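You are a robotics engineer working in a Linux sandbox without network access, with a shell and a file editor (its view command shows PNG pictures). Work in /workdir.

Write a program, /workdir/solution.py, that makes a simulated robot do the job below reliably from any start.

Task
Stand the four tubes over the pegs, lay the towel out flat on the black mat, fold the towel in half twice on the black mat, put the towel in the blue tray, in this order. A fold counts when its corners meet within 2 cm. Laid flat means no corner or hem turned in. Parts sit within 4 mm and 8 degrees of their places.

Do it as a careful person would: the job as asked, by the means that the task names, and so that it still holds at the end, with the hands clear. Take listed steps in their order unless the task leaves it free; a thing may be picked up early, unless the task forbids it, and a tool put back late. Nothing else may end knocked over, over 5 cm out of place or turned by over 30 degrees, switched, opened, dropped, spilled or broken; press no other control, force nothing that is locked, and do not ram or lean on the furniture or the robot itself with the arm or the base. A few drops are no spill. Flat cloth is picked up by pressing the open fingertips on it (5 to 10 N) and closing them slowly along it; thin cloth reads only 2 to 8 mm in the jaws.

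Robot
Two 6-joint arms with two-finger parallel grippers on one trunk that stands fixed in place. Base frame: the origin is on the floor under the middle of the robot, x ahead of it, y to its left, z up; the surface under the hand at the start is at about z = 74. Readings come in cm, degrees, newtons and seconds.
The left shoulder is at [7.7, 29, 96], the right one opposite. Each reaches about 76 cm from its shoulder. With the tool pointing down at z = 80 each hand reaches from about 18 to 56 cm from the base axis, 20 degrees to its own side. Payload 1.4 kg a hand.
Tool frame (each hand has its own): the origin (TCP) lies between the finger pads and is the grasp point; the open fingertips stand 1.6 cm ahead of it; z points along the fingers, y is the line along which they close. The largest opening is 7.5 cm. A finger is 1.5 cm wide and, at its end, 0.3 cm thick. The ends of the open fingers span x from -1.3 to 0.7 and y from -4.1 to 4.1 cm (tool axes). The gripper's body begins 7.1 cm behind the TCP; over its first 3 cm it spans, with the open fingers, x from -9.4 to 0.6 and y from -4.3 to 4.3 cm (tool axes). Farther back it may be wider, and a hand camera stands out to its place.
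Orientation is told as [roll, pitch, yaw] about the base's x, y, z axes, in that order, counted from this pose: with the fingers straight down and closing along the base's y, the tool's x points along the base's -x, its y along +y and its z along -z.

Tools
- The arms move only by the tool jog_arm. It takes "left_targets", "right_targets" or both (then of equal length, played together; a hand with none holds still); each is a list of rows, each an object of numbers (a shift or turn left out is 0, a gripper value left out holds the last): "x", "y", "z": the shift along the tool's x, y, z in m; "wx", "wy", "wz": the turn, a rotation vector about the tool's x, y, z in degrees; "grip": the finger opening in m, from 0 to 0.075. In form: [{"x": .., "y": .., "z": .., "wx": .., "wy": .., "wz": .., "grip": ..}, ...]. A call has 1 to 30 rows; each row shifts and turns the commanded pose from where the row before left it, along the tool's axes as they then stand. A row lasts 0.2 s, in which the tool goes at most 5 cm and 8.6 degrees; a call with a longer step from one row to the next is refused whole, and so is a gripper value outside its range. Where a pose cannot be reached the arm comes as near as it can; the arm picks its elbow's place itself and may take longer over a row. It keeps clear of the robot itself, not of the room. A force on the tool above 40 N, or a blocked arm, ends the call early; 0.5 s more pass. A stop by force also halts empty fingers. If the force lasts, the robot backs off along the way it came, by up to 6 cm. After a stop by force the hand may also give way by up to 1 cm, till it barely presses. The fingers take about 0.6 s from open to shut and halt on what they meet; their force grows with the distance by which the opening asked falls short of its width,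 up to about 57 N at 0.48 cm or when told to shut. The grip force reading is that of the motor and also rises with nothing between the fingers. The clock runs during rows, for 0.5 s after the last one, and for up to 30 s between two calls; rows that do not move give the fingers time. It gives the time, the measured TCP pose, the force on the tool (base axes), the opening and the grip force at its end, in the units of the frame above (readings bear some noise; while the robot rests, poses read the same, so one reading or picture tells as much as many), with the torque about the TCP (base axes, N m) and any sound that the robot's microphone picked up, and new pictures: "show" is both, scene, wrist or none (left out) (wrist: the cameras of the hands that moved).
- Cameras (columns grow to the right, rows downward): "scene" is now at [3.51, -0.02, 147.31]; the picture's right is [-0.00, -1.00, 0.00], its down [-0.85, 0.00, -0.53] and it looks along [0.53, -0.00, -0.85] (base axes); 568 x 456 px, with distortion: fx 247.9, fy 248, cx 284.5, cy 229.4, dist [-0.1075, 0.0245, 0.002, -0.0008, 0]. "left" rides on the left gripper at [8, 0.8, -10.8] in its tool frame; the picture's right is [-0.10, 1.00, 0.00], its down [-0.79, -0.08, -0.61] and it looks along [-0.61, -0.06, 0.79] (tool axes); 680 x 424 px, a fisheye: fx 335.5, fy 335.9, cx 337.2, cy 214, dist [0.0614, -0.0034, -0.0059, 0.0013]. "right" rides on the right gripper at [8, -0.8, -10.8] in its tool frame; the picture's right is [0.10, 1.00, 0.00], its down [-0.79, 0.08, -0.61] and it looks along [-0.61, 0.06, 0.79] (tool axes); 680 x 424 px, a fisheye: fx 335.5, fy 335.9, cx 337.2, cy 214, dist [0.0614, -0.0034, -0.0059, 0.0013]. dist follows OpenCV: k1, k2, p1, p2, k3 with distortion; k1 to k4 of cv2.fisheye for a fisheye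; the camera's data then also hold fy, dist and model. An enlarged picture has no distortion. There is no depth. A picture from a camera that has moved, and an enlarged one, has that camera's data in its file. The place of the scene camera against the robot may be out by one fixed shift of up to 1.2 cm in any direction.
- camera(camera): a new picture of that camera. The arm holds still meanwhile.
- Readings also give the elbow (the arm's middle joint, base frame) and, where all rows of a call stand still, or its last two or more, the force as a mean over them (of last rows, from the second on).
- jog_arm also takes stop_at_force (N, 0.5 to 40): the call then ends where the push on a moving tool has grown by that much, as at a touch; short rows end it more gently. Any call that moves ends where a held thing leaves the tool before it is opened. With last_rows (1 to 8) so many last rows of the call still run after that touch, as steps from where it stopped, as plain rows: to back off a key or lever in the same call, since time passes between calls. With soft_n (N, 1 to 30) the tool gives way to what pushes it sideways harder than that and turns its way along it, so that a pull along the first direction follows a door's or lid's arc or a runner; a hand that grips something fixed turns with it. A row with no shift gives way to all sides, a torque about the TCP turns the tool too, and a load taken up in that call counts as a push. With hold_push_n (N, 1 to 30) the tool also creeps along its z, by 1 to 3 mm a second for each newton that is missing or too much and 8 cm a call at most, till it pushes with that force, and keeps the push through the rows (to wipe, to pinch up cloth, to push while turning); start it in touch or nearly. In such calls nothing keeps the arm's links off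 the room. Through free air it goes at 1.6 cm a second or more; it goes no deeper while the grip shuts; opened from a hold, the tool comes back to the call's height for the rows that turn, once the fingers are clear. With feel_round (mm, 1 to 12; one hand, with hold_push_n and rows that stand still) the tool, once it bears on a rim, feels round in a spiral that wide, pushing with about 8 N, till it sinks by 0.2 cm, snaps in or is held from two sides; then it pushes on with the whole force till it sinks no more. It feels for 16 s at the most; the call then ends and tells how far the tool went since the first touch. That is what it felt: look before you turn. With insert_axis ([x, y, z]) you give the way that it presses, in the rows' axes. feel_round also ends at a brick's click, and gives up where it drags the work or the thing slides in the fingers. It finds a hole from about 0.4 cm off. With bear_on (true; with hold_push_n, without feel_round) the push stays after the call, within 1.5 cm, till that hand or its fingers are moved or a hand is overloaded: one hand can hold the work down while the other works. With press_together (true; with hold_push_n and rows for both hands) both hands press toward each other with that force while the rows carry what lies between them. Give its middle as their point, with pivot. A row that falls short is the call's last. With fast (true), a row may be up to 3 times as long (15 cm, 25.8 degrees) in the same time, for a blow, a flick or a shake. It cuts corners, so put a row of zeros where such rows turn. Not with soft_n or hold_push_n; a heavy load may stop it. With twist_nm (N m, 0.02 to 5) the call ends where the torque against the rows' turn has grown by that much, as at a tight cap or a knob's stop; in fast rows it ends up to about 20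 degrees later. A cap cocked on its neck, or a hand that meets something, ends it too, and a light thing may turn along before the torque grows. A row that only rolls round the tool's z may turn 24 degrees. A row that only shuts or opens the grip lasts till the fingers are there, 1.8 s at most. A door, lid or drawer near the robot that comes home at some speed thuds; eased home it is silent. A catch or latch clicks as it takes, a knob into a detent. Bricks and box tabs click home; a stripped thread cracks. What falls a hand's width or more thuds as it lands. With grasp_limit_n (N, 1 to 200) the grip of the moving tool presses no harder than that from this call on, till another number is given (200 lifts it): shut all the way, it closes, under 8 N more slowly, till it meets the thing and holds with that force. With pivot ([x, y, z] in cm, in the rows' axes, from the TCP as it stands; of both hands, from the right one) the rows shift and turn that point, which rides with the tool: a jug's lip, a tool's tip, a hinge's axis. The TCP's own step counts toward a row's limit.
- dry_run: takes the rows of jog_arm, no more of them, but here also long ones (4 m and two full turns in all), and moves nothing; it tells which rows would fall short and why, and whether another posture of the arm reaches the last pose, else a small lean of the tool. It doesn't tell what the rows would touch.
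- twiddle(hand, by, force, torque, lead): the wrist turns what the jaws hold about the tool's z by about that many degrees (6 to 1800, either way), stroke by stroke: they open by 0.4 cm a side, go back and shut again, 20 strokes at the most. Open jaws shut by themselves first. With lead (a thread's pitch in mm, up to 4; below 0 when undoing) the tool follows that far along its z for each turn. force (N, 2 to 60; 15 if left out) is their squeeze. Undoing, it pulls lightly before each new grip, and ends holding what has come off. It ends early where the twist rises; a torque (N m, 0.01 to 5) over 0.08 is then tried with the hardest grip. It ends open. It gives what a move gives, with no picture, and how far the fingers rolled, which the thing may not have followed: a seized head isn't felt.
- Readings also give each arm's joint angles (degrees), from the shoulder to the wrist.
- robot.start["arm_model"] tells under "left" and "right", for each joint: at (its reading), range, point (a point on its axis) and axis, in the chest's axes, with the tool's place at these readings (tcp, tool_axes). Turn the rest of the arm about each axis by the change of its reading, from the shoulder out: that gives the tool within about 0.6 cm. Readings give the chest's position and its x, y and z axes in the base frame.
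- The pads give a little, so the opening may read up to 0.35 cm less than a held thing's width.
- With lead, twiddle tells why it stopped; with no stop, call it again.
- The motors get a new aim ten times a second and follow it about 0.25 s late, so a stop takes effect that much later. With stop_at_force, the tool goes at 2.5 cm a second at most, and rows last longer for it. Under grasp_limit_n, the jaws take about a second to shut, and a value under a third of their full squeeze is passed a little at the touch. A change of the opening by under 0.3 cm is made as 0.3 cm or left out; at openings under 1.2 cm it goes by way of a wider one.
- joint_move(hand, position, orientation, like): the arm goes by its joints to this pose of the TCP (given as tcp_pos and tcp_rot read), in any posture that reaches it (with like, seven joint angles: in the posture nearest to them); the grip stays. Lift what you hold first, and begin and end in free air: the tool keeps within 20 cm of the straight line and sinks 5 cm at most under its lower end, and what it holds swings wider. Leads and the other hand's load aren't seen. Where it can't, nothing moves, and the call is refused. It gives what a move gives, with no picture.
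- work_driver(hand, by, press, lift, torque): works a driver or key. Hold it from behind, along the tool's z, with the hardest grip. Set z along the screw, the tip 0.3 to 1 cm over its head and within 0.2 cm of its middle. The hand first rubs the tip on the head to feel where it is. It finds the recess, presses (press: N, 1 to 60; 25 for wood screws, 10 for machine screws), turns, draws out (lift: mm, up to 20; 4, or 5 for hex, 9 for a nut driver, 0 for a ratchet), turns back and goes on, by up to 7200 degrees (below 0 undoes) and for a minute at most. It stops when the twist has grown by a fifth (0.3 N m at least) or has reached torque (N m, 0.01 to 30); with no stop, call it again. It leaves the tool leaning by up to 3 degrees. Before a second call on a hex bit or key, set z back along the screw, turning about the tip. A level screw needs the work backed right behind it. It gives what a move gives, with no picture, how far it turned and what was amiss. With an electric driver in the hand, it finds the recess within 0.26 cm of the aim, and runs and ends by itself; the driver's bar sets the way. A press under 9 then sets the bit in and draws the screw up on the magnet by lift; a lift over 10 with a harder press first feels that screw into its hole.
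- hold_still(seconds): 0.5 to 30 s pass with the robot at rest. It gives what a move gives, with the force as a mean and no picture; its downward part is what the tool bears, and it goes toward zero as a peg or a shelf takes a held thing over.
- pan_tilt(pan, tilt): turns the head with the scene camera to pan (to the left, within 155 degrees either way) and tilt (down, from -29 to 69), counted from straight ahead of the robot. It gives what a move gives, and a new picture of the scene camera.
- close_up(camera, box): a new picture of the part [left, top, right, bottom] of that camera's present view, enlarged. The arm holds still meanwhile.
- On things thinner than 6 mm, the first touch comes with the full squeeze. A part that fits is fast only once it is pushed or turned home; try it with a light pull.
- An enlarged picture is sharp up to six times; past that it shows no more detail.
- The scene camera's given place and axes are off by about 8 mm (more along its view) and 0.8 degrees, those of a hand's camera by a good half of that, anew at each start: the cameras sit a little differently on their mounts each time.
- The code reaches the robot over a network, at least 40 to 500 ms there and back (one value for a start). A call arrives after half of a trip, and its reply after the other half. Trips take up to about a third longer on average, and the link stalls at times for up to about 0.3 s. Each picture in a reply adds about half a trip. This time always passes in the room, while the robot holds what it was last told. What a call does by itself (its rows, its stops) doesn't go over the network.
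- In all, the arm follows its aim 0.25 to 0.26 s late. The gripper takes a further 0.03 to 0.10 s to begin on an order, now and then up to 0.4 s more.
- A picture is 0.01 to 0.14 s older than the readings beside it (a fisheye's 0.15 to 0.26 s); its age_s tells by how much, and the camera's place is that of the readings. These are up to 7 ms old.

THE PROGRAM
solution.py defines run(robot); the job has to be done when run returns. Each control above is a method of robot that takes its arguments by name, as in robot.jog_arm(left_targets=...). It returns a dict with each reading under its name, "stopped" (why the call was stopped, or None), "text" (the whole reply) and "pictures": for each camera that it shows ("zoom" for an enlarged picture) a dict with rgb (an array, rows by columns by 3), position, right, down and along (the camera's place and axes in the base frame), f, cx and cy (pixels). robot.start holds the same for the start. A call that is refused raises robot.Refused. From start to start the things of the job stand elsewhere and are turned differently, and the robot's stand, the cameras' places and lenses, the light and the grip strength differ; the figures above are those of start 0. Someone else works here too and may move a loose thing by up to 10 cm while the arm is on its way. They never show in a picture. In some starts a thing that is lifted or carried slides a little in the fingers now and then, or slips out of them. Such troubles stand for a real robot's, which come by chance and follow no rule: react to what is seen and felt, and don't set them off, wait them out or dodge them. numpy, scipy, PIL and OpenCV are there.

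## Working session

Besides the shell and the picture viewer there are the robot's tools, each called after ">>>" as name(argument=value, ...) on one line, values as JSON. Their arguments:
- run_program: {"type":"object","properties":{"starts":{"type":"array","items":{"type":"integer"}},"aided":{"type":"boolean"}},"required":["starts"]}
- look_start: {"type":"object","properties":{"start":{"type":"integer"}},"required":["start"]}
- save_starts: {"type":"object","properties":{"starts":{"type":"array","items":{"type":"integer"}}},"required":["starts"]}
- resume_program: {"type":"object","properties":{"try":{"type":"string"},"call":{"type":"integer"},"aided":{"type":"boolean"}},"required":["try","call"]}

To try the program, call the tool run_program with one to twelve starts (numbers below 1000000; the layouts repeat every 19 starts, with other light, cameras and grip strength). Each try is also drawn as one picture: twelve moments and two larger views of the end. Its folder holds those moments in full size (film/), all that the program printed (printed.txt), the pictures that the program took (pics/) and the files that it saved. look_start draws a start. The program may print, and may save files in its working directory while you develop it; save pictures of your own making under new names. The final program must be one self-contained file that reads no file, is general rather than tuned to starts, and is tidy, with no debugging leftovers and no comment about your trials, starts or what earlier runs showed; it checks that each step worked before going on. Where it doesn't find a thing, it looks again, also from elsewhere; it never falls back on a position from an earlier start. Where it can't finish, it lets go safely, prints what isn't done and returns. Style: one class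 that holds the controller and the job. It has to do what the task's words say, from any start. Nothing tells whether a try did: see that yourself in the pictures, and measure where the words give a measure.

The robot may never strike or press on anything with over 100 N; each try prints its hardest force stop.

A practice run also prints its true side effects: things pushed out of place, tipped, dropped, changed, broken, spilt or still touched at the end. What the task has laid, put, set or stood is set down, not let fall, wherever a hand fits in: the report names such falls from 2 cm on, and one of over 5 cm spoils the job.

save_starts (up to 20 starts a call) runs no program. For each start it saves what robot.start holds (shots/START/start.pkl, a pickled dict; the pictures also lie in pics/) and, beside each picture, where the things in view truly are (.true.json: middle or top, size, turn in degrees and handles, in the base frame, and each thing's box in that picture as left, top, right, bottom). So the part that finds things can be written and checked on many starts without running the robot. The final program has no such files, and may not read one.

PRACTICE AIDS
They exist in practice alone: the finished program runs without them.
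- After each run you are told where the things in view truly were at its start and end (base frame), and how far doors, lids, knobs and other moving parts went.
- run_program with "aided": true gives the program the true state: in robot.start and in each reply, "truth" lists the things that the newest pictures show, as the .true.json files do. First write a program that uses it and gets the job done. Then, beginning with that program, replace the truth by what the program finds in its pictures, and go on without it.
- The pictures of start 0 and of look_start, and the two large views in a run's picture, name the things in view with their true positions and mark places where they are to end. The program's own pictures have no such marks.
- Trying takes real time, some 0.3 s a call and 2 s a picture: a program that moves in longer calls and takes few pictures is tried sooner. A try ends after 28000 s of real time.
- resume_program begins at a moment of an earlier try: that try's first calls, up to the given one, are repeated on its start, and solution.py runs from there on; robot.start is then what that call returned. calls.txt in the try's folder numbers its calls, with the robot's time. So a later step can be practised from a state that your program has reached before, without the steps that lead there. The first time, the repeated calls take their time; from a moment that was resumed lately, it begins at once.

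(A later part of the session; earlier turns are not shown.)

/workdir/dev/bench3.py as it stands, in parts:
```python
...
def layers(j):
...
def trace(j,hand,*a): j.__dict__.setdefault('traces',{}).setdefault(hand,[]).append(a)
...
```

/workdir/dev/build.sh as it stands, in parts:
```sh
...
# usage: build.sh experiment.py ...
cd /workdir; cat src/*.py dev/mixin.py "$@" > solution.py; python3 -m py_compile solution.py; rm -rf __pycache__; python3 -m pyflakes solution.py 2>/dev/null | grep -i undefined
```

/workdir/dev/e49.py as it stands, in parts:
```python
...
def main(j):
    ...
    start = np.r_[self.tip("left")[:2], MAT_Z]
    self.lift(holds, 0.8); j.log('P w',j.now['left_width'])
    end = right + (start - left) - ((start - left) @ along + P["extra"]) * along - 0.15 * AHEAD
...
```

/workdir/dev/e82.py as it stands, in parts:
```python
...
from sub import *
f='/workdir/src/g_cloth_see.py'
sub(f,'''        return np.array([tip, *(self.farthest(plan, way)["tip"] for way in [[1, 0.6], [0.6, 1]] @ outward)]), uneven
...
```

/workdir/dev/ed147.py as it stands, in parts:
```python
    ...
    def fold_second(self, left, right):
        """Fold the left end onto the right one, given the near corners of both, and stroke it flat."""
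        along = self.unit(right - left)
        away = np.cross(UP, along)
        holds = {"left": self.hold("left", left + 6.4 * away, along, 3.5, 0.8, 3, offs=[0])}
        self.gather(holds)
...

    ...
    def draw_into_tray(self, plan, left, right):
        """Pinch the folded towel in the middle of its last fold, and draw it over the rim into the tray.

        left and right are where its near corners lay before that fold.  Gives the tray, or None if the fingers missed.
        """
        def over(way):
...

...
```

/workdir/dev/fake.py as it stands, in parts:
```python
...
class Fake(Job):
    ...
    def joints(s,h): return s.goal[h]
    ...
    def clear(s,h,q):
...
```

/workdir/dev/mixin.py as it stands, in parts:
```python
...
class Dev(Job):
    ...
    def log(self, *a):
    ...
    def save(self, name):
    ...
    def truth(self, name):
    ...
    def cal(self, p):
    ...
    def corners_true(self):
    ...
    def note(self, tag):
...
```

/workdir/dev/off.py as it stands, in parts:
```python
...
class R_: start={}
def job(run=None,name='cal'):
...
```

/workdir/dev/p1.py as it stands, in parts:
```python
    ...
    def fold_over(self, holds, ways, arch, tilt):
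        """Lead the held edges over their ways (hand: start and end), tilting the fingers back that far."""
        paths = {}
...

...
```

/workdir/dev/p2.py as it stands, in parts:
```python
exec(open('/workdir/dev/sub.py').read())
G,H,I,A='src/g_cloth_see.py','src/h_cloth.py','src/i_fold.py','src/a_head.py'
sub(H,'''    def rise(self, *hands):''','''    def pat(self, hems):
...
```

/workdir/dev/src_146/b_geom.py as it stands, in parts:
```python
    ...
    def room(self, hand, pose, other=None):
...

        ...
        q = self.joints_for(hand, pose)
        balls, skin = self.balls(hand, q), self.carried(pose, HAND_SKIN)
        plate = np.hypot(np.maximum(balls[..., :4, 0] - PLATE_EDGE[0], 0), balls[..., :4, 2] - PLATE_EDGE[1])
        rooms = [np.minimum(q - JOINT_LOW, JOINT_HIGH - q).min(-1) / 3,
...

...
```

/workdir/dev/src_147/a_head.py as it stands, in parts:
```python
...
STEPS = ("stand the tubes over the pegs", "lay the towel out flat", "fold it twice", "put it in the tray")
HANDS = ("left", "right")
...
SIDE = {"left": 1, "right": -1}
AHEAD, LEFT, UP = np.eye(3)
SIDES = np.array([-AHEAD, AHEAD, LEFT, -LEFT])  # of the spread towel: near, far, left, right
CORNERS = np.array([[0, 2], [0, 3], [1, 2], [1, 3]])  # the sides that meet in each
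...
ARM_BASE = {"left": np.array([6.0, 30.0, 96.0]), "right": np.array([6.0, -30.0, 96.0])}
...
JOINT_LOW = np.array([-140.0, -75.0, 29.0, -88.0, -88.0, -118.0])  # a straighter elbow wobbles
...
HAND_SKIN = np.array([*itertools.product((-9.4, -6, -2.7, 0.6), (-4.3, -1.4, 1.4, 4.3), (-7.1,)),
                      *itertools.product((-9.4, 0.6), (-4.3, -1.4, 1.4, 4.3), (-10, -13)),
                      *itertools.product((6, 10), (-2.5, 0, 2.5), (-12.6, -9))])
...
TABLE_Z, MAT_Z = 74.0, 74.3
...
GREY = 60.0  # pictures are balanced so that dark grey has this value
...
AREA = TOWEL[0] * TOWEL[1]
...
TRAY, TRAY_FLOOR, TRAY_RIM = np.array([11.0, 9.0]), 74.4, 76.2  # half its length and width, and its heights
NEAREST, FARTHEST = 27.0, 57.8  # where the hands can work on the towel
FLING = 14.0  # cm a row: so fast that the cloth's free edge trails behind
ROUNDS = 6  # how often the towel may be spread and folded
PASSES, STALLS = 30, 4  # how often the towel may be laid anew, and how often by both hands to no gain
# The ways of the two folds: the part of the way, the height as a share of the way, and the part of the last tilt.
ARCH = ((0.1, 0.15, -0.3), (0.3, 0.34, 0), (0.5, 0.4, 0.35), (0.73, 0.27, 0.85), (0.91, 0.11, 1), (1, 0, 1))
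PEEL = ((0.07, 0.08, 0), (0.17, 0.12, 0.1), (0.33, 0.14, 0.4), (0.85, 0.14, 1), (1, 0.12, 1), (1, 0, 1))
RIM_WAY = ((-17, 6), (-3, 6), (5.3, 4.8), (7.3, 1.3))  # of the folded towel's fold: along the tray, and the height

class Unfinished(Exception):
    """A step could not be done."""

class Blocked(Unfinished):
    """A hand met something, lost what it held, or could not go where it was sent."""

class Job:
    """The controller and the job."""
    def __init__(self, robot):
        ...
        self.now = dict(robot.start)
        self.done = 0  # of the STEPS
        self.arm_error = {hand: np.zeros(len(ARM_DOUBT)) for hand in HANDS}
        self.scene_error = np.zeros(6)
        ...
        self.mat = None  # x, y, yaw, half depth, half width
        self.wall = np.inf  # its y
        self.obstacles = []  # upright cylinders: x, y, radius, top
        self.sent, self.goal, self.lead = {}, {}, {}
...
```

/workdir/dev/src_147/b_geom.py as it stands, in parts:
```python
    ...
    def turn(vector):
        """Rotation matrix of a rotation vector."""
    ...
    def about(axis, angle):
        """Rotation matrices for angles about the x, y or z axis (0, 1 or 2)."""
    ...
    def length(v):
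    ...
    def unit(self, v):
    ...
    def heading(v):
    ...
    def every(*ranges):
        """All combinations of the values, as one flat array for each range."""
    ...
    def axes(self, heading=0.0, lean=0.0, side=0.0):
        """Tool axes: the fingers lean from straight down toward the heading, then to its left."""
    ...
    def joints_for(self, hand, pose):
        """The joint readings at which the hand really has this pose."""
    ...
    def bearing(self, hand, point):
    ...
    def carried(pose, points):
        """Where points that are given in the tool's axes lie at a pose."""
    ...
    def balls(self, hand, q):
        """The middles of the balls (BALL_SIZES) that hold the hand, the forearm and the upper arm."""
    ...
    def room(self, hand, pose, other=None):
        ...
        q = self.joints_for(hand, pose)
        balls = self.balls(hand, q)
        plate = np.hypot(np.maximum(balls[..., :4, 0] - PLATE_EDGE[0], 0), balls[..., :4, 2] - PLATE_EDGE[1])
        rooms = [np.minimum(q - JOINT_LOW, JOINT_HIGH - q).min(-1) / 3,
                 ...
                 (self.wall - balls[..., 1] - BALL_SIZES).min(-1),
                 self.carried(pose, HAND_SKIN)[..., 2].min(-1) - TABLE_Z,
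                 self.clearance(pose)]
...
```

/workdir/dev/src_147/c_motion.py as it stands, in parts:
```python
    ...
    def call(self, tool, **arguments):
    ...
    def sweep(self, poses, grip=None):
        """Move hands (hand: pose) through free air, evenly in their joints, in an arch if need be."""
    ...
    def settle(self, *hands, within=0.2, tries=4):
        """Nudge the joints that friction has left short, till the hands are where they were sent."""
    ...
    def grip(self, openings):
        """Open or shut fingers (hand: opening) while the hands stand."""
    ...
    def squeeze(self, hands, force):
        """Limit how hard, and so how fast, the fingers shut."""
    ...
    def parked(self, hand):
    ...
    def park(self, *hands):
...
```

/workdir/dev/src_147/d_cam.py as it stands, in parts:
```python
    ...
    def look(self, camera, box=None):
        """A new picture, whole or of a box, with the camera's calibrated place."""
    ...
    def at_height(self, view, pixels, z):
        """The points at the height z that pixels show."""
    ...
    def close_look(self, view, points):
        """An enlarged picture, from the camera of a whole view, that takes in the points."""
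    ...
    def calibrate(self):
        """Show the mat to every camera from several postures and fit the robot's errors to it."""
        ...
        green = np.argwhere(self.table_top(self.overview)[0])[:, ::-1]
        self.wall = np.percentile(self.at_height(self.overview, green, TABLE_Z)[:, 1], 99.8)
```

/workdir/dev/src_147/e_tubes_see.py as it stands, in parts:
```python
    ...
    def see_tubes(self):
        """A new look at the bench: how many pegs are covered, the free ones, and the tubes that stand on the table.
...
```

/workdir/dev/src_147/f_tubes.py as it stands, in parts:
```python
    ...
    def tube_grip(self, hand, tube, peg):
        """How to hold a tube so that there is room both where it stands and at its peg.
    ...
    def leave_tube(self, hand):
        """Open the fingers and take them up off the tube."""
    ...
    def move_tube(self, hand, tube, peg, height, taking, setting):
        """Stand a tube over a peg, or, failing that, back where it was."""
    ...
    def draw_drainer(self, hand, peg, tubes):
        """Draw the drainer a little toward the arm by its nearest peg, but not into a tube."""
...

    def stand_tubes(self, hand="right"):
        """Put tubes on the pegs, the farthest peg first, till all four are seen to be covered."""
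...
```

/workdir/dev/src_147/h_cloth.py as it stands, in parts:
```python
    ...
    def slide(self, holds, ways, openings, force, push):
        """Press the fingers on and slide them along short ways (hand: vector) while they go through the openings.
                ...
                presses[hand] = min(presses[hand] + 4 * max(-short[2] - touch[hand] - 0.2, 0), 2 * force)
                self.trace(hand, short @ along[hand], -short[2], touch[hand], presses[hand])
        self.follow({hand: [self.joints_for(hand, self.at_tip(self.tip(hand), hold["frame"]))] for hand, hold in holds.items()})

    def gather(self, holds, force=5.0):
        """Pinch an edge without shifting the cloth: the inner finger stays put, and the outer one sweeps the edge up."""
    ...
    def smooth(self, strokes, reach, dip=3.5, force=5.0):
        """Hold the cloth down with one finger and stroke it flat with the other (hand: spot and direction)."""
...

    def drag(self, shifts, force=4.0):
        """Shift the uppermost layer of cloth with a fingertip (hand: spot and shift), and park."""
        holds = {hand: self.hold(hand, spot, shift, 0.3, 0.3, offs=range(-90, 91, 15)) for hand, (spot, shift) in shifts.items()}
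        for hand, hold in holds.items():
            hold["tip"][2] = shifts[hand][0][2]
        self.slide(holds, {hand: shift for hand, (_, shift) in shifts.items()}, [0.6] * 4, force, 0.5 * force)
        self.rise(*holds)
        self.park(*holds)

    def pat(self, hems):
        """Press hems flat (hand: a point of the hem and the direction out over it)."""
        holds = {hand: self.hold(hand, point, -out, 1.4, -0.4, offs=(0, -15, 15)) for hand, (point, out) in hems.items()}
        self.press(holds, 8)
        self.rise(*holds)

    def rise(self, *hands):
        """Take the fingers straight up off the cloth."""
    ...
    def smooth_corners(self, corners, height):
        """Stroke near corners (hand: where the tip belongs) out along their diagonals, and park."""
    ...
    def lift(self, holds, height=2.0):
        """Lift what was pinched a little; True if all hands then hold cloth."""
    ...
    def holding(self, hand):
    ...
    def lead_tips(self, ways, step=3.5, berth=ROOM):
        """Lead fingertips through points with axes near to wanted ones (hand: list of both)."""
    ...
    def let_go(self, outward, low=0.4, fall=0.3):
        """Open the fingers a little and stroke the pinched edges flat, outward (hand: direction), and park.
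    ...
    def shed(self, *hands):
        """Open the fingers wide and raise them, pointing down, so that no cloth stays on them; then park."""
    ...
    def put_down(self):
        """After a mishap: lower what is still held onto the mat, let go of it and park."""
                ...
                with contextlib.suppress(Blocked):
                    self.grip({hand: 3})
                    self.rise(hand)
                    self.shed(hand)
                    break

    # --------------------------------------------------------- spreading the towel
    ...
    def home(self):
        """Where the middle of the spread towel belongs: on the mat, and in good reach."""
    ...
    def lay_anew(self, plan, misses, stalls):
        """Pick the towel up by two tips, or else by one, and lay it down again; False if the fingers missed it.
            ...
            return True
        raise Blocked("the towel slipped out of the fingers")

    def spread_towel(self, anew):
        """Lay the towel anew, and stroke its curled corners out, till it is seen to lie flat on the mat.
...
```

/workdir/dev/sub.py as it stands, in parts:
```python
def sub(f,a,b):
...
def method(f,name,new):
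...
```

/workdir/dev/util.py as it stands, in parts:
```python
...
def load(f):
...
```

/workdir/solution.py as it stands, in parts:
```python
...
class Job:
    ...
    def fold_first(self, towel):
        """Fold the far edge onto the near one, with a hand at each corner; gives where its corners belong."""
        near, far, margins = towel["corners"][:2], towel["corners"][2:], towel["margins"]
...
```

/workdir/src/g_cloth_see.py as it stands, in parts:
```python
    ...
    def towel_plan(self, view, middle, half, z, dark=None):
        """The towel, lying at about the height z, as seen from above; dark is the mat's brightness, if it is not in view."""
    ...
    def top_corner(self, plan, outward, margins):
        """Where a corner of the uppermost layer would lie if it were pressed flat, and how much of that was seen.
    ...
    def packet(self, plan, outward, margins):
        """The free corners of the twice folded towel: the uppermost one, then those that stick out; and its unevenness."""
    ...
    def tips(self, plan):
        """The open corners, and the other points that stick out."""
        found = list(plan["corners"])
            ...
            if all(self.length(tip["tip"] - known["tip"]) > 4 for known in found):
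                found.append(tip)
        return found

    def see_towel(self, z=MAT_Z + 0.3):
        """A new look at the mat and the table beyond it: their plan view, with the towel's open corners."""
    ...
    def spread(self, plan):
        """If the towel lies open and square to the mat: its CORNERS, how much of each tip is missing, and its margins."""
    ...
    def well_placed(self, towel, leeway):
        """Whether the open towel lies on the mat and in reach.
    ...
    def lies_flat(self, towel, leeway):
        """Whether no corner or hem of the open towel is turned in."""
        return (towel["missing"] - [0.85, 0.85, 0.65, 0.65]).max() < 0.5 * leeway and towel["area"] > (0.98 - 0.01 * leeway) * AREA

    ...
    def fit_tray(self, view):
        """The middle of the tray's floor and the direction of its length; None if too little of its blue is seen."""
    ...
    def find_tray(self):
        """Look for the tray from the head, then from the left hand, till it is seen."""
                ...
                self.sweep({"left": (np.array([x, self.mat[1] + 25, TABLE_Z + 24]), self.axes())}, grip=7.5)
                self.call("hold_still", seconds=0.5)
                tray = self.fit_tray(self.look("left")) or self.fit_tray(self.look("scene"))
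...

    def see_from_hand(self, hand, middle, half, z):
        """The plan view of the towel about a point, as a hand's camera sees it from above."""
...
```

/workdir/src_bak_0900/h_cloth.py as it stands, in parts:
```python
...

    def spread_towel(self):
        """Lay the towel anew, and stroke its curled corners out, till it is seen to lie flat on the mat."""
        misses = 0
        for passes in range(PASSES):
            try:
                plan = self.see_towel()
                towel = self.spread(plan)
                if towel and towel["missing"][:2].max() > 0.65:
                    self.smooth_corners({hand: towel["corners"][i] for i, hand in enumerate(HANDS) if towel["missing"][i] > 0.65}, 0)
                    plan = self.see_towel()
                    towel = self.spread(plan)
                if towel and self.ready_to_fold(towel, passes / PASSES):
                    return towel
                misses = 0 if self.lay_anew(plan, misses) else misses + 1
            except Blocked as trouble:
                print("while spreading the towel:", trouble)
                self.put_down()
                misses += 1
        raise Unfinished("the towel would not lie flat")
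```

```bash
cd /workdir; cat > src/i_fold.py <<'EOF'

    # ----------------------------------------------------------- folding the towel

    def fold_over(self, holds, ways, arch, tilt):
        """Lead the held edges over their ways (hand: start and end), tilting the fingers back that far."""
        paths = {}
        for hand, (start, end) in ways.items():
            way = end - start
            paths[hand] = [(start + part * way + max(height * self.length(way), 1.4) * UP,
                            self.turn(tilted * tilt * np.cross(UP, self.unit(way))) @ holds[hand]["frame"])
                           for part, height, tilted in arch]
        self.lead_tips(paths, step=2)
        if not all(map(self.holding, holds)):
            raise Blocked("the towel slipped out of the fingers")

    def release(self, *hands):
        self.settle(*hands)
        self.grip(dict.fromkeys(hands, 3))
        self.rise(*hands)
        self.tabs.clear()

    def fold_first(self, towel):
        """Fold the far edge onto the near one, with a hand at each corner; gives where its corners belong."""
        near, far, margins = towel["corners"][:2], towel["corners"][2:], towel["margins"]
        toward, along = self.unit((near - far).sum(0)), self.unit(far[1] - far[0])
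        holds = {hand: self.hold(hand, corner + 1.5 * SIDE[hand] * along, toward, 2.7, 0.9, offs=[0])
                 for hand, corner in zip(HANDS, far)}
        self.gather(holds)
        starts = np.array([[*self.tip(hand)[:2], MAT_Z] for hand in HANDS])
        if not self.lift(holds, 1) or not all(0.11 < self.now[hand + "_width"] < 1 for hand in HANDS):
            self.let_go(dict.fromkeys(HANDS, -toward))
            raise Amiss("the fingers got no hold of the far edge")
        aside = (starts - far).mean(0) @ along - 0.1
        for arch in (ARCH[:3], ARCH[3:]):
            plan = self.see_towel()
            for corner, sides in zip(near, CORNERS):
                tip, seen = self.top_corner(plan, SIDES[sides], margins[sides])
                if seen > 0.5 and self.length(tip - corner) < 3:
                    corner[:] = tip
            along = self.unit(near[1] - near[0])
            away = np.cross(UP, along)
            ends = near.mean(0) + np.outer(aside + self.length(starts[0] - starts[1]) * np.array([-0.5, 0.5]), along)
            self.fold_over(holds, dict(zip(HANDS, zip(starts, ends + np.outer(SHORT, away)))), arch, 15)
        self.release(*HANDS)
        targets = near + OVERLAP @ [away, along]
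        self.smooth_corners(dict(zip(HANDS, targets)), 0.2)
        return targets

    def true_first(self, towel, targets):
        """Shift the corners of the upper layer till they are seen where they belong; gives where they are."""
        for tries in range(4):
            plan = self.see_towel()
            tips = np.array([self.top_corner(plan, SIDES[[0, side]], towel["margins"][[1, side]])[0] for side in (2, 3)])
            off = tips - targets
            if not (np.all(np.abs(off) < [4, 2.5, 1]) and abs(plan["area"] / AREA - 0.52) < 0.04):
                break
            errors = np.c_[off[:, 0], [off[:, 1].mean()] * 2, [0, 0]]
            errors[np.abs(errors) < 0.45 + 0.1 * tries] = 0
            if not errors.any() or tries == 3:
                if self.length(off).max() < 1 + 0.5 * self.haste():
                    return tips
                break
            self.drag({hand: (tip + [3.5, -2.5 * SIDE[hand], 0.2], -error)
                       for hand, tip, error in zip(HANDS, tips, errors) if error.any()})
        raise Amiss("the corners did not meet in the first fold")

    def fold_second(self, left, right):
        """Fold the left end onto the right one, given the near corners of both, and stroke it flat.

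        False if the fingers did not get both layers of that end.
        """
        along = self.unit(right - left)
        away = np.cross(UP, along)
        holds = {"left": self.hold("left", left + 6.4 * away, along, 3.5, 0.8, 3, offs=[0])}
        self.gather(holds)
        start = np.r_[self.tip("left")[:2], MAT_Z]
        if not self.lift(holds, 0.8) or self.now["left_width"] < 0.26:
            self.let_go({"left": -along}, low=0.8)
            return False
        end = right + (start - left) @ away * away - 4 * along - 0.15 * AHEAD
        self.fold_over(holds, {"left": (start, end)}, PEEL, 0)
        self.release("left")
        hand, out = self.stroker, self.unit(2 * along - away)
        if hand != "left":
            self.park("left")
        self.smooth({hand: (right + 6.4 * away - 5.5 * along + 0.4 * UP, along)}, 7.4, 4, 7)
        self.smooth({hand: (right - 4.8 * out + 0.5 * UP, out)}, 6)
        self.park(hand)
        return True

    def true_packet(self, hand, look, outward, margins, hidden=()):
        """Shift the uppermost corner of the twice folded towel till it is seen amid the others; gives the plan view.

        look gives such a view, outward and margins belong to its two open edges, and hidden are corners
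        that are known to lie under the others.
        """
        for tries in range(4):
            plan = look()
            corners, uneven = self.packet(plan, outward, margins)
            corners = np.array([*corners, *hidden]) * [1, 1, 0]
            apart = self.length(corners[:, None] - corners)
            if not (uneven < 1.3 + 0.3 * self.haste() and abs(plan["area"] / AREA - 0.27) < 0.03 and apart.max() < 4.5):
                break
            widest = np.unravel_index(apart[1:, 1:].argmax(), apart[1:, 1:].shape)
            shift = corners[1:][list(widest)].mean(0) - corners[0] - 0.2 * outward[1]
            if apart.max() < 1.35 + 0.15 * tries or self.length(shift) < 0.4 or tries == 3:
                if apart.max() < 1.75 + 0.3 * self.haste():
                    return plan
                break
            self.drag({hand: (corners[0] - 2.5 * outward.sum(0) + (MAT_Z + 0.65) * UP, shift)})
        if self.haste() > 1 and abs(plan["area"] / AREA - 0.27) < 0.06:
            self.doubt = "the corners of the folded towel may not meet"
            return plan
        raise Amiss("the corners of the twice folded towel do not meet")

    def fold_towel(self, towel):
        """Fold the spread towel twice; gives the corners of its two lowest layers."""
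        targets = self.fold_first(towel)
        for _ in range(3):
            tips = self.true_first(towel, targets)
            if self.fold_second(*towel["corners"][:2]):
                return np.array([towel["corners"][1], tips[1]]) + CREEP
        raise Amiss("the fingers got no hold of both layers")

    # ------------------------------------------------------ the towel into the tray

    def draw_into_tray(self, plan, left, right):
        """Pinch the folded towel in the middle of its last fold, and draw it over the rim into the tray.

        left and right are where its near corners lay before that fold.  Gives the tray, or None if the fingers missed.
        """
        def way_in(middle, along):
            frame = self.about(2, self.heading(along) - self.heading(-inward)) @ hold["plain"]
            return [(middle + far * along - 1.2 * np.cross(UP, along) + height * UP, frame) for far, height in RIM_WAY]

        tray, inward = self.find_tray(), self.unit(right - left)
        points = plan["grid"][plan["cloth"]]
        points = points[np.abs((points - right) @ np.cross(UP, inward) - 7) < 1]
        edge = points.mean(0) + ((points - points.mean(0)) @ inward).min() * inward
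        hold = self.hold("left", edge, inward, 1.6, 0.6, 25, offs=[0],
                         via=[tray[0] + far * tray[1] + height * UP for far, height in RIM_WAY])
        self.gather({"left": hold}, 4)
        if not self.lift({"left": hold}):
            self.let_go({"left": -inward}, low=1.2)
            return None
        self.lead_tips({"left": [(self.tip("left") - 3 * inward + 2 * UP, hold["frame"]), way_in(*tray)[0]]}, step=2)
        self.call("hold_still", seconds=0.5)
        tray = self.fit_tray(self.look("left")) or tray
        self.lead_tips({"left": way_in(*tray)}, step=2)
        self.release("left")
        return tray

    def see_in_tray(self, middle):
        """The plan view of the towel in the tray, with the left arm out of the way."""
        self.sweep({"left": (self.parked("left")[0] + [0, 4, 10], self.parked("left")[1])})
        view = self.close_look(self.overview, middle + np.stack(self.every((-13, 13), (-15, 15), [0]), -1))
        return self.towel_plan(view, middle, (13, 15), TRAY_FLOOR + 0.7, GREY)

    def stow_towel(self, towel, hidden):
        """Bring the twice folded towel into the tray, and see that it lies there with its corners together."""
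        margins = towel["margins"][[0, 2]]
        for _ in range(3):
            plan = self.true_packet("right", lambda: self.see_towel(MAT_Z + 0.7), SIDES[[0, 3]], margins, hidden)
            self.done = 3
            tray = self.draw_into_tray(plan, *towel["corners"][:2])
            if tray is not None:
                break
        else:
            raise Amiss("the fingers got no hold of the folded towel")
        middle, along = tray
        outward = np.array([np.cross(UP, along), -along])
        plan = self.true_packet("left", lambda: self.see_in_tray(middle), outward, margins)
        if np.any(np.percentile(np.abs((plan["grid"][plan["cloth"]] - middle) @ outward.T), 99, axis=0) > TRAY[::-1] + 0.7):
            raise Amiss("the towel hangs over the tray's rim")

    # --------------------------------------------------------------------- the job

    def haste(self):
        """How much of its patience the robot has used up; the checks get less strict with it."""
        return (self.now["t"] - self.began) / PATIENCE

    def do_towel(self):
        """Spread, fold and stow the towel, and begin anew whenever one of these does not come out right."""
        while self.haste() < 1.25:
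            try:
                self.done, self.doubt = 1, None
                towel = self.spread_towel()
                self.done = 2
                self.stow_towel(towel, self.fold_towel(towel))
                self.done = 4
                return
            except Amiss as trouble:
                print("beginning anew with the towel:", trouble)
                self.put_down()
        raise Unfinished("the towel did not come out right in time")

    def work(self):
        try:
            self.calibrate()
            self.stand_tubes()
            self.do_towel()
            self.park("left")
            self.stand_tubes()
            print("done" if self.doubt is None else f"done, but {self.doubt}")
        except Unfinished as trouble:
            self.put_down()
            print(f"gave up: {trouble}; not done:", ", ".join(STEPS[self.done:] or STEPS[:1]))
EOF
cat > src/j_run.py <<'EOF'


def run(robot):
    Job(robot).work()
EOF
python3 - <<'EOF'
import sys; sys.path.insert(0,'dev')
from sub import *
A='src/a_head.py'
sub(A,'''ROUNDS = 6  # how often the towel may be spread and folded
''','''PATIENCE = 3000.0  # seconds, after which a folded towel is taken as it is
''')
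sub(A,'''RIM_WAY = (''','''SHORT = (1.4, 3.3)  # how far short of the near edge the left and the right hand set the far edge down
# Where the first fold is to leave the upper left and right corners, so that all four meet in the second:
# beyond the lower ones, and to their right.  And how far the two right corners creep in the second fold.
OVERLAP = np.array([[-0.7, 0.6], [0.4, 0.3]])
CREEP = np.array([[-0.1, 0.15, 0], [-0.3, -0.4, 0]])
RIM_WAY = (''')
sub(A,'''class Blocked(Unfinished):
''','''class Amiss(Unfinished):
    """A step did not come out right, but may be tried anew."""


class Blocked(Amiss):
''')
sub(A,'''        self.done = 0  # of the STEPS
''','''        self.began = self.now["t"]
        self.done = 0  # of the STEPS
        self.doubt = None  # about the result
''')
sub(A,'''        self.wall = np.inf  # its y
''','''        self.wall = self.rims = np.inf  # the y of the wall, and that beyond which the tray and the tub stand
''')
sub('src/b_geom.py','''        balls = self.balls(hand, q)
        plate =''','''        balls, skin = self.balls(hand, q), self.carried(pose, HAND_SKIN)
        plate =''')
sub('src/b_geom.py','''self.carried(pose, HAND_SKIN)[..., 2].min(-1) - TABLE_Z,''','''(skin[..., 2] - 1.2 * (skin[..., 1] > self.rims)).min(-1) - TABLE_Z,''')
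sub('src/d_cam.py','''        self.wall = np.percentile(self.at_height(self.overview, green, TABLE_Z)[:, 1], 99.8)
''','''        self.wall = np.percentile(self.at_height(self.overview, green, TABLE_Z)[:, 1], 99.8)
        self.rims = self.mat[1] + self.mat[4]
''')
G='src/g_cloth_see.py'
sub(G,'''        """The open corners, and the other points that stick out."""''','''        """The open corners, and the other points that stick out, but for those that lie near the tray."""''')
sub(G,'''                found.append(tip)
        return found
''','''                found.append(tip)
        return [tip for tip in found if tip["tip"][1] < self.rims - 0.5]
''')
sub(G,'''        return (towel["missing"] - [0.85, 0.85, 0.65, 0.65]).max() < 0.5 * leeway and towel["area"] > (0.98 - 0.01 * leeway) * AREA''',
'''        allowed = np.repeat([0.85 + 0.5 * leeway, 0.65 + 0.5 * leeway ** 2], 2)
        return np.all(towel["missing"] < allowed) and towel["area"] > (0.98 - 0.01 * leeway) * AREA''')
method(G,'see_from_hand','')
H='src/h_cloth.py'
sub(H,'''                self.trace(hand, short @ along[hand], -short[2], touch[hand], presses[hand])
''','')
method(H,'drag','''
    def drag(self, shifts, force=4.0):
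        """Shift the uppermost layer of cloth with a fingertip (hand: spot and shift), and park.

        The cloth follows only in part, so the fingertip goes farther.
        """
        holds = {hand: self.hold(hand, spot, shift, 0.3, 0.3, offs=range(-90, 91, 15)) for hand, (spot, shift) in shifts.items()}
        for hand, hold in holds.items():
            hold["tip"][2] = shifts[hand][0][2]
        ways = {hand: shift * min(1.4, 3 / self.length(shift)) for hand, (_, shift) in shifts.items()}
        self.slide(holds, ways, [0.6] * 4, force, 0.5 * force)
        self.rise(*holds)
        self.park(*holds)
''')
sub(H,'''                    self.grip({hand: 3})
                    self.rise(hand)
                    self.shed(hand)
                    break
''','''                    if self.holding(hand) or self.tip(hand)[2] < MAT_Z + 12:
                        self.grip({hand: 3})
                        self.rise(hand)
                        self.shed(hand)
                    else:
                        self.tabs.pop(hand, None)
                        self.park(hand)
                    break
''')
method(H,'spread_towel','''
    def spread_towel(self):
        """Lay the towel anew, and stroke its curled corners out, till it is seen to lie flat on the mat."""
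        misses = stalls = largest = 0
        for passes in itertools.takewhile(lambda _: self.haste() < 1.25, itertools.count()):
            try:
                self.see_tubes()
                plan = self.see_towel()
                towel, leeway = passes and self.spread(plan), min(max(passes / PASSES, self.haste() - 0.4), 1)
                if towel and not misses:
                    self.drift = np.clip(self.drift + 0.5 * (towel["corners"][:, 0].mean() - self.home()[0]), -1.5, 1.5)
                    curled = {hand: tip for hand, tip, missing in zip(HANDS, towel["corners"], towel["missing"])
                              if missing > 0.6 and tip[0] > NEAREST - 1}
                    if curled:
                        self.smooth_corners(curled, 0)
                        plan = self.see_towel()
                        towel = self.spread(plan)
                if towel and self.well_placed(towel, leeway) and self.lies_flat(towel, leeway):
                    return towel
                stalls = stalls + 1 if plan["area"] < min(1.05 * largest, 0.95 * AREA) and stalls < STALLS else 0
                largest = largest if stalls else plan["area"]
                misses = 0 if self.lay_anew(plan, misses, stalls) else misses + 1
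            except Blocked as trouble:
                print("while spreading the towel:", trouble)
                self.put_down()
                misses += 1
        raise Unfinished("the towel would not lie flat")
''')
sub(A,'''PASSES, STALLS = 30, 4  # how often the towel may be laid anew, and how often by both hands to no gain''','''PASSES, STALLS = 30, 4  # after how many layings the towel is judged most mildly, and how many may bring no gain''')
F='src/f_tubes.py'
method(F,'stand_tubes','''
    def next_tube(self, hand, pegs, tubes, draw):
        """Stand the handiest tube over the farthest peg; with draw, fetch the drainer nearer if that is hard to reach."""
        pegs = sorted(pegs, key=lambda peg: self.length(peg - ARM_BASE[hand]))
        elbow = self.joints_for(hand, (pegs[-1] + 9 * UP, self.axes(self.bearing(hand, pegs[-1]), 55)))[2]
        if draw and elbow < JOINT_LOW[2] + 6:
            self.draw_drainer(hand, pegs[0], tubes)
            return
        grips = [(*self.tube_grip(hand, tube, pegs[-1]), tube) for tube in tubes]
        _, *grip, tube = min(grips, key=lambda grip: grip[0] - 0.05 * grip[-1][0])
        self.move_tube(hand, tube, pegs[-1], *grip)

    def stand_tubes(self, hand="right"):
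        """Put tubes on the pegs till all four are seen to be covered."""
        self.squeeze([hand], 40)
        moves = 0
        for _ in range(14):
            try:
                self.park(hand)
                bench = self.see_tubes()
                if bench["covered"] < 4 and not (bench["pegs"] and bench["tubes"]):
                    p, frame = self.parked(hand)
                    self.sweep({hand: (p - 12 * LEFT, frame)})
                    self.call("hold_still", seconds=0.5)
                    bench = self.see_tubes()
                if bench["covered"] == 4:
                    self.squeeze([hand], 200)
                    return
                if bench["pegs"] and bench["tubes"]:
                    moves += 1
                    self.next_tube(hand, bench["pegs"], bench["tubes"], moves == 1)
            except Blocked as trouble:
                print("with the tubes:", trouble)
                with contextlib.suppress(Blocked):
                    self.leave_tube(hand)
        raise Unfinished("not all of the tubes stand over pegs")
''')
EOF
grep -n "THR\|self.fall\|self.tucked\|self\.P\b\|self.mark\|ROUNDS" src/*.py; tail -c 300 src/g_cloth_see.py | cat -A | tail -4; head -3 src/h_cloth.py
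```

```text
        if tray is None:$
            raise Unfinished("the tray was not found")$
        return tray$
$
    # ---------------------------------------------------------- handling the towel

    def hold(self, hand, edge, inward, deep, out, dip=1.5, offs=(0, -10, 10), other=None, edges=None, via=()):
```

```bash
cd /workdir; python3 - <<'EOF'
import sys; sys.path.insert(0,'dev')
from sub import *
F='src/f_tubes.py'
method(F,'next_tube','')
method(F,'stand_tubes','''
    def stand_tubes(self, hand="right"):
        """Put tubes on the pegs, the farthest peg first, till all four are seen to be covered."""
        self.squeeze([hand], 40)
        drawn = False
        for _ in range(14):
            try:
                self.park(hand)
                bench = self.see_tubes()
                if bench["covered"] < 4 and not (bench["pegs"] and bench["tubes"]):
                    p, frame = self.parked(hand)
                    self.sweep({hand: (p - 12 * LEFT, frame)})
                    self.call("hold_still", seconds=0.5)
                    bench = self.see_tubes()
                if bench["covered"] == 4:
                    self.squeeze([hand], 200)
                    return
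                if not (bench["pegs"] and bench["tubes"]):
                    continue
                pegs = sorted(bench["pegs"], key=lambda peg: self.length(peg - ARM_BASE[hand]))
                elbow = self.joints_for(hand, (pegs[-1] + 9 * UP, self.axes(self.bearing(hand, pegs[-1]), 55)))[2]
                if elbow < JOINT_LOW[2] + 6 and not drawn:
                    drawn = True
                    self.draw_drainer(hand, pegs[0], bench["tubes"])
                    continue
                grips = [(*self.tube_grip(hand, tube, pegs[-1]), tube) for tube in bench["tubes"]]
                _, *grip, tube = min(grips, key=lambda grip: grip[0] - 0.05 * grip[-1][0])
                self.move_tube(hand, tube, pegs[-1], *grip)
            except Blocked as trouble:
                print("with the tubes:", trouble)
                with contextlib.suppress(Blocked):
                    self.leave_tube(hand)
        raise Unfinished("not all of the tubes stand over pegs")
''')
EOF
cat > dev/job.py <<'EOF'
import json
def layers(j):
    C=j.corners_true()[0]
    return None if C is None or not hasattr(j,'order') else C[j.order][[1,3,2,0]]
def R(x): return None if x is None else np.round(np.nan_to_num(x,nan=99),2).tolist()
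def rec(j,tag,**kw):
    L=layers(j); j.log('REC',json.dumps(dict(tag=tag,round=j.round,P=j.P,pic=j.last,L=R(L),**{k:R(v) for k,v in kw.items()})))
class Dev2(Dev):
    round=-1; P={}
    def calibrate(j):
        super().calibrate(); j.look('scene'); j.corners_true(); j.save('cal')
    def stand_tubes(j,*a):
        super().stand_tubes(*a); j.save('tubes' if j.round<0 else 'end')
    def spread_towel(j):
        j.round+=1; j.tag='see'; j.stroker=('left','right')[(j.no+j.round)%2]; j.P=dict(stroker=j.stroker)
        t=super().spread_towel(); F=t['corners']; T=j.corners_true()[0]
        if T is not None: j.order=np.linalg.norm(F[:,None]-T,axis=2).argmin(1)
        rec(j,'flat',F=F,m=t['margins'],missing=t['missing']); j.towel=t; j.save(f'flat{j.round}'); j.tag='fold1'; return t
    def lay_anew(j,*a):
        if j.now['t']>ABORT: raise Unfinished('dev abort')
        return super().lay_anew(*a)
    def true_first(j,t,targets):
        j.targets=targets; j.tag='true1'
        try: return super().true_first(t,targets)
        finally: j.tag='fold2'; j.save(f'fold1{j.round}')
    def see_towel(j,z=MAT_Z+0.3):
        plan=super().see_towel(z)
        if j.tag=='true1':
            tips=np.array([j.top_corner(plan,SIDES[[0,s]],j.towel['margins'][[1,s]])[0] for s in (2,3)])
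            rec(j,'fold1',tips=tips,off=tips-j.targets,area=plan['area'])
        return plan
    def fold_second(j,*a):
        ok=super().fold_second(*a); j.log('FOLD2',ok); return ok
    def true_packet(j,hand,look,outward,margins,hidden=()):
        j.tag='fold2' if len(hidden) else 'tray'; j.hidden=hidden
        plan=super().true_packet(hand,look,outward,margins,hidden); j.save(f'{j.tag}{j.round}'); return plan
    def packet(j,plan,*a):
        c,u=super().packet(plan,*a); P=np.array([*c,*j.hidden])[:,:2]
        rec(j,j.tag,c=c,hidden=j.hidden,uneven=u,area=plan['area'],apart=j.length(P[:,None]-P).max()); return c,u
    def see_in_tray(j,middle):
        plan=super().see_in_tray(middle); j.note('tray'); tt=j.truth('tray'); P=plan['grid'][plan['cloth']]
        j.log('TRAYPOS',middle,tt and j.cal(tt[0]['top']),len(P) and (P.min(0)-middle,P.max(0)-middle)); return plan
    def drag(j,shifts,*a):
        j.log('DRAG',j.tag,{h:(s[0].round(1).tolist(),s[1].round(1).tolist()) for h,s in shifts.items()}); a0={}
        super().drag(shifts,*a)
    def slide(j,holds,ways,*a):
        super().slide(holds,ways,*a)
        for h in holds: j.log('SLIDE',j.tag,sys._getframe(1).f_code.co_name,h,holds[h]['tip'].round(1),'room',holds[h]['room'].round(1),'way',ways[h].round(1),'went',(j.tip(h)-holds[h]['tip']).round(1),'elbow',round(j.joints(h)[2]))
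ABORT=2300
def run(robot):
    j=Dev2(robot)
    try: j.work(); j.log('END',j.done,j.doubt)
    except Exception as e:
        import traceback; j.log('CRASH', traceback.format_exc()); print('CRASH', repr(e)[:80])
EOF
dev/build.sh dev/job.py; cat dev/fake.py | head -70; cat dev/f2.py | head -30; cat dev/recs.py
```

```text
from off import *
import inspect
class Fake(Job):
    def __init__(s,run,name):
        super().__init__(R_()); s.__dict__.update(pickle.load(open(f'runs/{run}/state_{name}.pkl','rb'))); s.rec=[]; s.W=33
    def joints(s,h): return s.goal[h]
    def call(s,*a,**k): return {}
    def mark(s,*a,**k): pass
    def holding(s,h): return h in s.tabs
    def follow(s,paths,grips=None,fast=False,forces=None):
        who='/'.join(f.function for f in inspect.stack()[1:5][::-1])
        for h,p in paths.items():
            p=np.clip([s.goal[h],*p],JOINT_LOW+1,JOINT_HIGH-1); q=np.concatenate([np.linspace(a,b,8) for a,b in zip(p[:-1],p[1:])])
            s.rec.append((who,h,q)); s.goal[h]=s.sent[h]=p[-1]
    def send(s,*a,**k): pass
    def hang(s):
        top=np.array([52,s.home()[1],MAT_Z+TOWEL[0]+4]); width=np.clip(s.span()-3,17,27)
        s.carry({hand:[s.tip(hand)+14*UP,way[0]] for hand,way in s.abreast([top],width).items()},(0,20)); s.carry(s.abreast([top],s.W),20); return s.W
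    def clear(s,h,q):
        pose=s.true_pose(h,q); skin=np.concatenate([s.carried(pose,HAND_SKIN),s.carried(pose,FINGER_SKIN)],-2); balls=s.balls(h,q)
        a=np.min([np.maximum(s.length(skin[...,:2]-[x,y])-r,skin[...,2]-top).min(-1) for x,y,r,top in s.obstacles],0)
        b=np.min([(np.hypot(np.maximum(s.length(balls[...,:2]-[x,y])-r,0),np.maximum(balls[...,2]-top,0))-BALL_SIZES)[...,3:].min(-1) for x,y,r,top in s.obstacles],0)
        return a,b
    def report(s,lim=6):
        for who,h,q in s.rec:
            if h!='right': continue
            a,b=s.clear(h,q); i=a.argmin(); p,F=s.true_pose(h,q[i])
            if min(a.min(),b.min())<lim: print(f'  {who:50s} skin {a.min():.1f} arm {b.min():.1f} at',p,'z',F[:,2],'x',F[:,0],i/len(q))
if __name__=='__main__':
  for no,n,W in ((146,246,24.2),(149,244,25.2)):
    j=Fake(f'141_start{no}','tubes'); j.W=W; j.P={}
    for h in HANDS: j.goal[h]=j.sent[h]=j.joints_for(h,j.parked(h))
    v=view(f'runs/141_start{no}/v/{n:04d}_scene_z.png'); middle, half = j.mat[:2] + [3, 0], j.mat[3:] + [6, 2.5]
    plan=j.towel_plan(v,middle,half,MAT_Z+0.3); plan['corners']=j.corners(plan)
    print(no,np.array(j.obstacles).round(1).tolist())
    holds=j.pair(plan,1.3,0); print({h:(x['tip'],x['frame'][:,2]) for h,x in holds.items()})
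    j.pinch(holds); j.lift(holds); j.lay(j.hang()-0.3); j.report(12)
HAND2='left'
import json,glob
def layers(j):
    C=j.corners_true()[0]
    return None if C is None else C[j.order][[1,3,2,0]]
fm=lambda v:'('+','.join(f'{x:4.1f}' for x in v)+')'
def stage(j,tag,at=None,wrist=False):
    at=j.tip(HAND2) if at is None else at
    j.close_look(j.overview,at*[1,1,0]+[0,0,75]+np.array([[9,11,0],[-9,-11,0],[9,-11,0],[-9,11,0]])); L=layers(j); j.pics.append((tag,j.last))
    if L is not None: j.log('ST',f'{tag:8}','L1',fm(L[0]-j.towel['corners'][1]),*[fm(L[i]-L[0]) for i in (1,2,3)],'3-4',fm(L[2]-L[3]),'tip-4',fm(j.tip(HAND2)-L[3]),'w',j.now[HAND2+'_width'],'pair %.1f'%np.linalg.norm(L[:,None]-L,axis=2).max())
    if wrist: j.look(HAND2); j.pics.append((tag,j.last))
    json.dump(j.pics,open('stages.json','w'))
def begin(j,name='fold10'):
    j.restore(f'{SRC}_start{j.no}',name); j.pics=[]; j.look('scene'); j.corners_true()
import sys,glob,json,re,numpy as np
def recs(pat):
    out=[]
    for r in sorted(glob.glob('/workdir/runs/'+pat)):
        d={}
        for l in open(r+'/log.txt'):
            if ' REC ' in l:
                x=json.loads(l.split(' REC ')[1]); x={k:(np.array(v,float) if isinstance(v,list) else v) for k,v in x.items()}; x['run']=r; x['call']=int(l[1:].split()[0]); d.setdefault(x['round'],{})[x['tag']]=x
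        out+=[(r.split('start')[1]+'.'+str(k),v) for k,v in d.items()]
    return out
f=lambda v:'('+','.join(f'{x:4.1f}' for x in v)+')' if v is not None else 'None'
def pair(L): return np.linalg.norm(L[:,None]-L,axis=2).max()
if __name__=='__main__':
  RS=recs(sys.argv[1]); what=sys.argv[2] if len(sys.argv)>2 else '12t'
  if '1' in what:
    print('fold1: short | base moved L,R | true err L, R | measured L,R (vs base est)')
    for n,d in RS:
        if 'fold1' not in d: continue
        a,b=d['flat'],d['fold1']; L=b['L']; F=a['F']
        print(f"{n:5}",b['P']['short'],'near',f(F[0][:2]),'mv',f((L[3]-a['L'][3])),f((L[0]-a['L'][0])),'| err',f(L[2]-L[3]),f(L[1]-L[0]),'| meas',*[f((b[k]-F[i])[:2]) if b[k] is not None else None for i,k in enumerate(('TL','TR'))],round(b['area']))
  if '2' in what:
    print('fold2: extra | L1 moved | L2-L1, L3-L1, L4-L1 | pair | meas')
    for n,d in RS:
        if 'fold2' not in d: continue
        a,b=d['fold1'],d['fold2']; L=b['L']
        print(f"{n:5}",b['P']['extra'],'mv',f((L[0]-a['L'][0])[:2]),'|',*[f(L[i]-L[0]) for i in (1,2,3)],f'| {pair(L):.1f} | meas',f((b['T']-d['flat']['F'][1])[:2]) if b['T'] is not None else None,round(b['area']))
  if 't' in what:
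    print('tray: deep | change of L2-L1, L3-L1, L4-L1 | pair | L1 in tray | fit err')
    for n,d in RS:
        if 'tray' not in d or d['tray']['L'] is None: continue
        a,b=d['fold2'],d['tray']; L=b['L']; A=a['L']; t=b['true']
        print(f"{n:5}",b['P']['deep'],'|',*[f(L[i]-L[0]-A[i]+A[0]) for i in (1,2,3)],f'| {pair(A):.1f}->{pair(L):.1f} |',*([f((L[0]-t[:3])),f((b['p']-t[:3])[:2]),round(b['yaw']-t[3])] if t is not None else []),round(b['area']))
```

```bash
cd /workdir; cat dev/off.py; grep -h "REC" runs/147_start159/log.txt | grep -o '"tag": "[a-z0-9]*"\|"pic": "[^"]*"' | paste - - ; ls runs/147_start159/v | tail -32 | grep png | tr '\n' ' '
```

```text
import sys,glob,json,os,pickle; sys.path.insert(0,'/workdir/dev'); os.chdir('/workdir')
from mont import mont
exec(''.join(open(f).read() for f in sorted(glob.glob('src/*.py'))))
np.set_printoptions(precision=2, suppress=True, linewidth=200)
class R_: start={}
def job(run=None,name='cal'):
    j=Job(R_())
    if run: j.__dict__.update(pickle.load(open(f'runs/{run}/state_{name}.pkl','rb')))
    return j
def view(f):
    f=f[:-4] if f.endswith(('.png','.pkl')) else f
    v=pickle.load(open(f+'.pkl','rb')); v['rgb']=cv2.imread(f+'.png')[:,:,::-1].copy(); v['name']=f
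    if 'gain' not in v:
        o=sorted(glob.glob(os.path.dirname(f)+'/*_'+v['camera']+'.png'))
        if o:
            w=pickle.load(open(o[0][:-4]+'.pkl','rb')); w['rgb']=cv2.imread(o[0])[:,:,::-1]; v['gain']=GREY/job().own_grey(w)
        else: v['gain']=GREY/np.median(v['rgb'][v['rgb'].max(-1)<110],0)
    v['rgb']=(v['rgb']*v['gain']).astype(np.float32); return v
def truth(i):
    d={}
    for c in ['scene','left','right']:
        for o in json.load(open(f'/workdir/shots/{i%19}/pics/000_{c}.true.json'))['things']:
            o=dict(o);o.pop('box',None); d[json.dumps(o)]=o
    T={}
    for o in d.values(): T.setdefault(o['name'],[]).append(o)
    return T
def bgr(v): return np.clip(v['rgb'][:,:,::-1],0,255).astype(np.uint8).copy()
def draw_plan(plan,corners=(),true=None,text=''):
    im=bgr(plan)[::-1,::-1].copy(); H,W=im.shape[:2]; P=lambda p: ip((W-1-(p[1]-plan['grid'][0,0,1])/CELL,H-1-(p[0]-plan['grid'][0,0,0])/CELL))
    cv2.drawContours(im,cv2.findContours(plan['cloth'][::-1,::-1].astype(np.uint8),cv2.RETR_LIST,cv2.CHAIN_APPROX_NONE)[0],-1,(0,160,0),1)
    for p in ([] if true is None else true): cv2.circle(im,P(p),4,(255,0,0),1)
    for c in corners:
        cv2.line(im,P(c['tip']),P(c['tip']+5*c['edges'][0]),(0,255,255),2); cv2.line(im,P(c['tip']),P(c['tip']+2.5*c['edges'][1]),(255,255,0),2)
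        cv2.putText(im,f"{c['doubt']:.1f}/{c['missing']:.1f}",tuple(np.add(P(c['tip']),(-30,-6)).tolist()),0,0.5,(255,0,255),1)
    cv2.putText(im,text,(3,14),0,0.5,(0,255,255),1); return im
def ip(p): return tuple(int(round(float(x))) for x in p)
"tag": "flat"	"pic": "v/0376_scene_z"
"tag": "base"	"pic": "v/0392_scene_z"
"tag": "base"	"pic": "v/0394_scene_z"
"tag": "fold1"	"pic": "v/0417_scene_z"
"tag": "fold2"	"pic": "v/0476_scene_z"
"tag": "fold21"	"pic": "v/0488_scene_z"
"tag": "pat"	"pic": "v/0496_scene_z"
"tag": "held"	"pic": "v/0512_left"
"tag": "tray"	"pic": "v/0519_scene_z"
"tag": "tray2"	"pic": "v/0533_scene_z"
"tag": "flat"	"pic": "v/0690_scene_z"
0533_scene_z.png 0535_scene_z.png 0536_scene_z.png 0537_scene_z.png 0539_left.png 0569_scene_z.png 0570_scene_z.png 0595_scene_z.png 0596_scene_z.png 0618_scene_z.png 0619_scene_z.png 0645_scene_z.png 0646_scene_z.png 0669_scene_z.png 0670_scene_z.png 0690_scene_z.png 
```

```bash
cd /workdir; sed -i "s/^class R_: start={}/class R_: start={'t':0}/" dev/off.py; ls runs/147_start159/v | grep png | sed -n '55,80p' | tr '\n' ' '; cat > /tmp/smoke.py <<'EOF'
import sys; sys.path.insert(0,'/workdir/dev')
from off import *
src=open('dev/mixin.py').read()+open('dev/job.py').read(); exec(src)
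os.makedirs('/tmp/smoke/148_start159',exist_ok=True); os.chdir('/tmp/smoke/148_start159')
D='/workdir/runs/147_start159/'
class F(Dev2):
    def joints(s,h): return s.goal[h]
    def call(s,*a,**k): s.now['t']+=1; return {}
    def send(s,aims,grips=None,*a,**k):
        for h,g in (grips or {}).items(): s.now[h+'_width']=max(np.atleast_1d(g)[-1],0.35)
    def look(s,camera,box=None):
        n=s.pics.pop(0); v=view(D+'v/'+n+'.png'); s.last=n; s.now['truth']=v['truth']; print('look',camera,n); return v
    def see_tubes(s): return dict(covered=4)
    def say(s,*a): pass
    def lay_anew(s,*a): return True
j=F(R_()); d=pickle.load(open(D+'state_flat0.pkl','rb')); d.pop('P'); d.pop('round'); j.__dict__.update(d); j.rims=j.mat[1]+j.mat[4]
for k,r in ((0,-1),(1,0)):
    j.round=r
    j.pics=['0376_scene_z']*2+['0392_scene_z','0394_scene_z','0417_scene_z','0476_scene_z','0488_scene_z','0488_scene_z','0488_scene_z'][:int(sys.argv[1])]+[sys.argv[2],'0512_left','0519_scene_z']+['0533_scene_z']*3
    j.do_towel(); j.put_down(); print(j.done)
print(open('log.txt').read()[:7000])
EOF
python3 /tmp/smoke.py 5 $(ls runs/147_start159/v | grep '049[6-9]_scene.png' | cut -d. -f1) 2>&1 | cut -c1-330
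```

```text
0169_right_z.png 0173_scene_z.png 0175_scene_z.png 0176_scene_z.png 0177_scene_z.png 0179_left.png 0195_scene_z.png 0196_scene_z.png 0223_scene_z.png 0224_scene_z.png 0264_scene_z.png 0265_scene_z.png 0289_scene_z.png 0290_scene_z.png 0314_scene_z.png 0315_scene_z.png 0335_scene_z.png 0336_scene_z.png 0357_scene_z.png 0358_scene_z.png 0376_scene_z.png 0392_scene_z.png 0394_scene_z.png 0417_scene_z.png 0476_scene_z.png 0488_scene_z.png look scene 0376_scene_z
look scene 0376_scene_z
look scene 0392_scene_z
look scene 0394_scene_z
look scene 0417_scene_z
look scene 0476_scene_z
look scene 0488_scene_z
look scene 0497_scene
beginning anew with the towel: the corners of the twice folded towel do not meet
look scene 0512_left
look scene 0519_scene_z
look scene 0533_scene_z
look scene 0533_scene_z
look scene 0533_scene_z
Traceback (most recent call last):
  File "/tmp/smoke.py", line 20, in <module>
    j.do_towel(); j.put_down(); print(j.done)
    ~~~~~~~~~~^^
  File "<string>", line 1750, in do_towel
  File "<string>", line 102, in spread_towel
  File "<string>", line 1543, in spread_towel
  File "<string>", line 113, in see_towel
  File "<string>", line 54, in see_towel
  File "<string>", line 1127, in see_towel
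  File "<string>", line 528, in close_look
  File "/tmp/smoke.py", line 12, in look
    n=s.pics.pop(0); v=view(D+'v/'+n+'.png'); s.last=n; s.now['truth']=v['truth']; print('look',camera,n); return v
IndexError: pop from empty list
```

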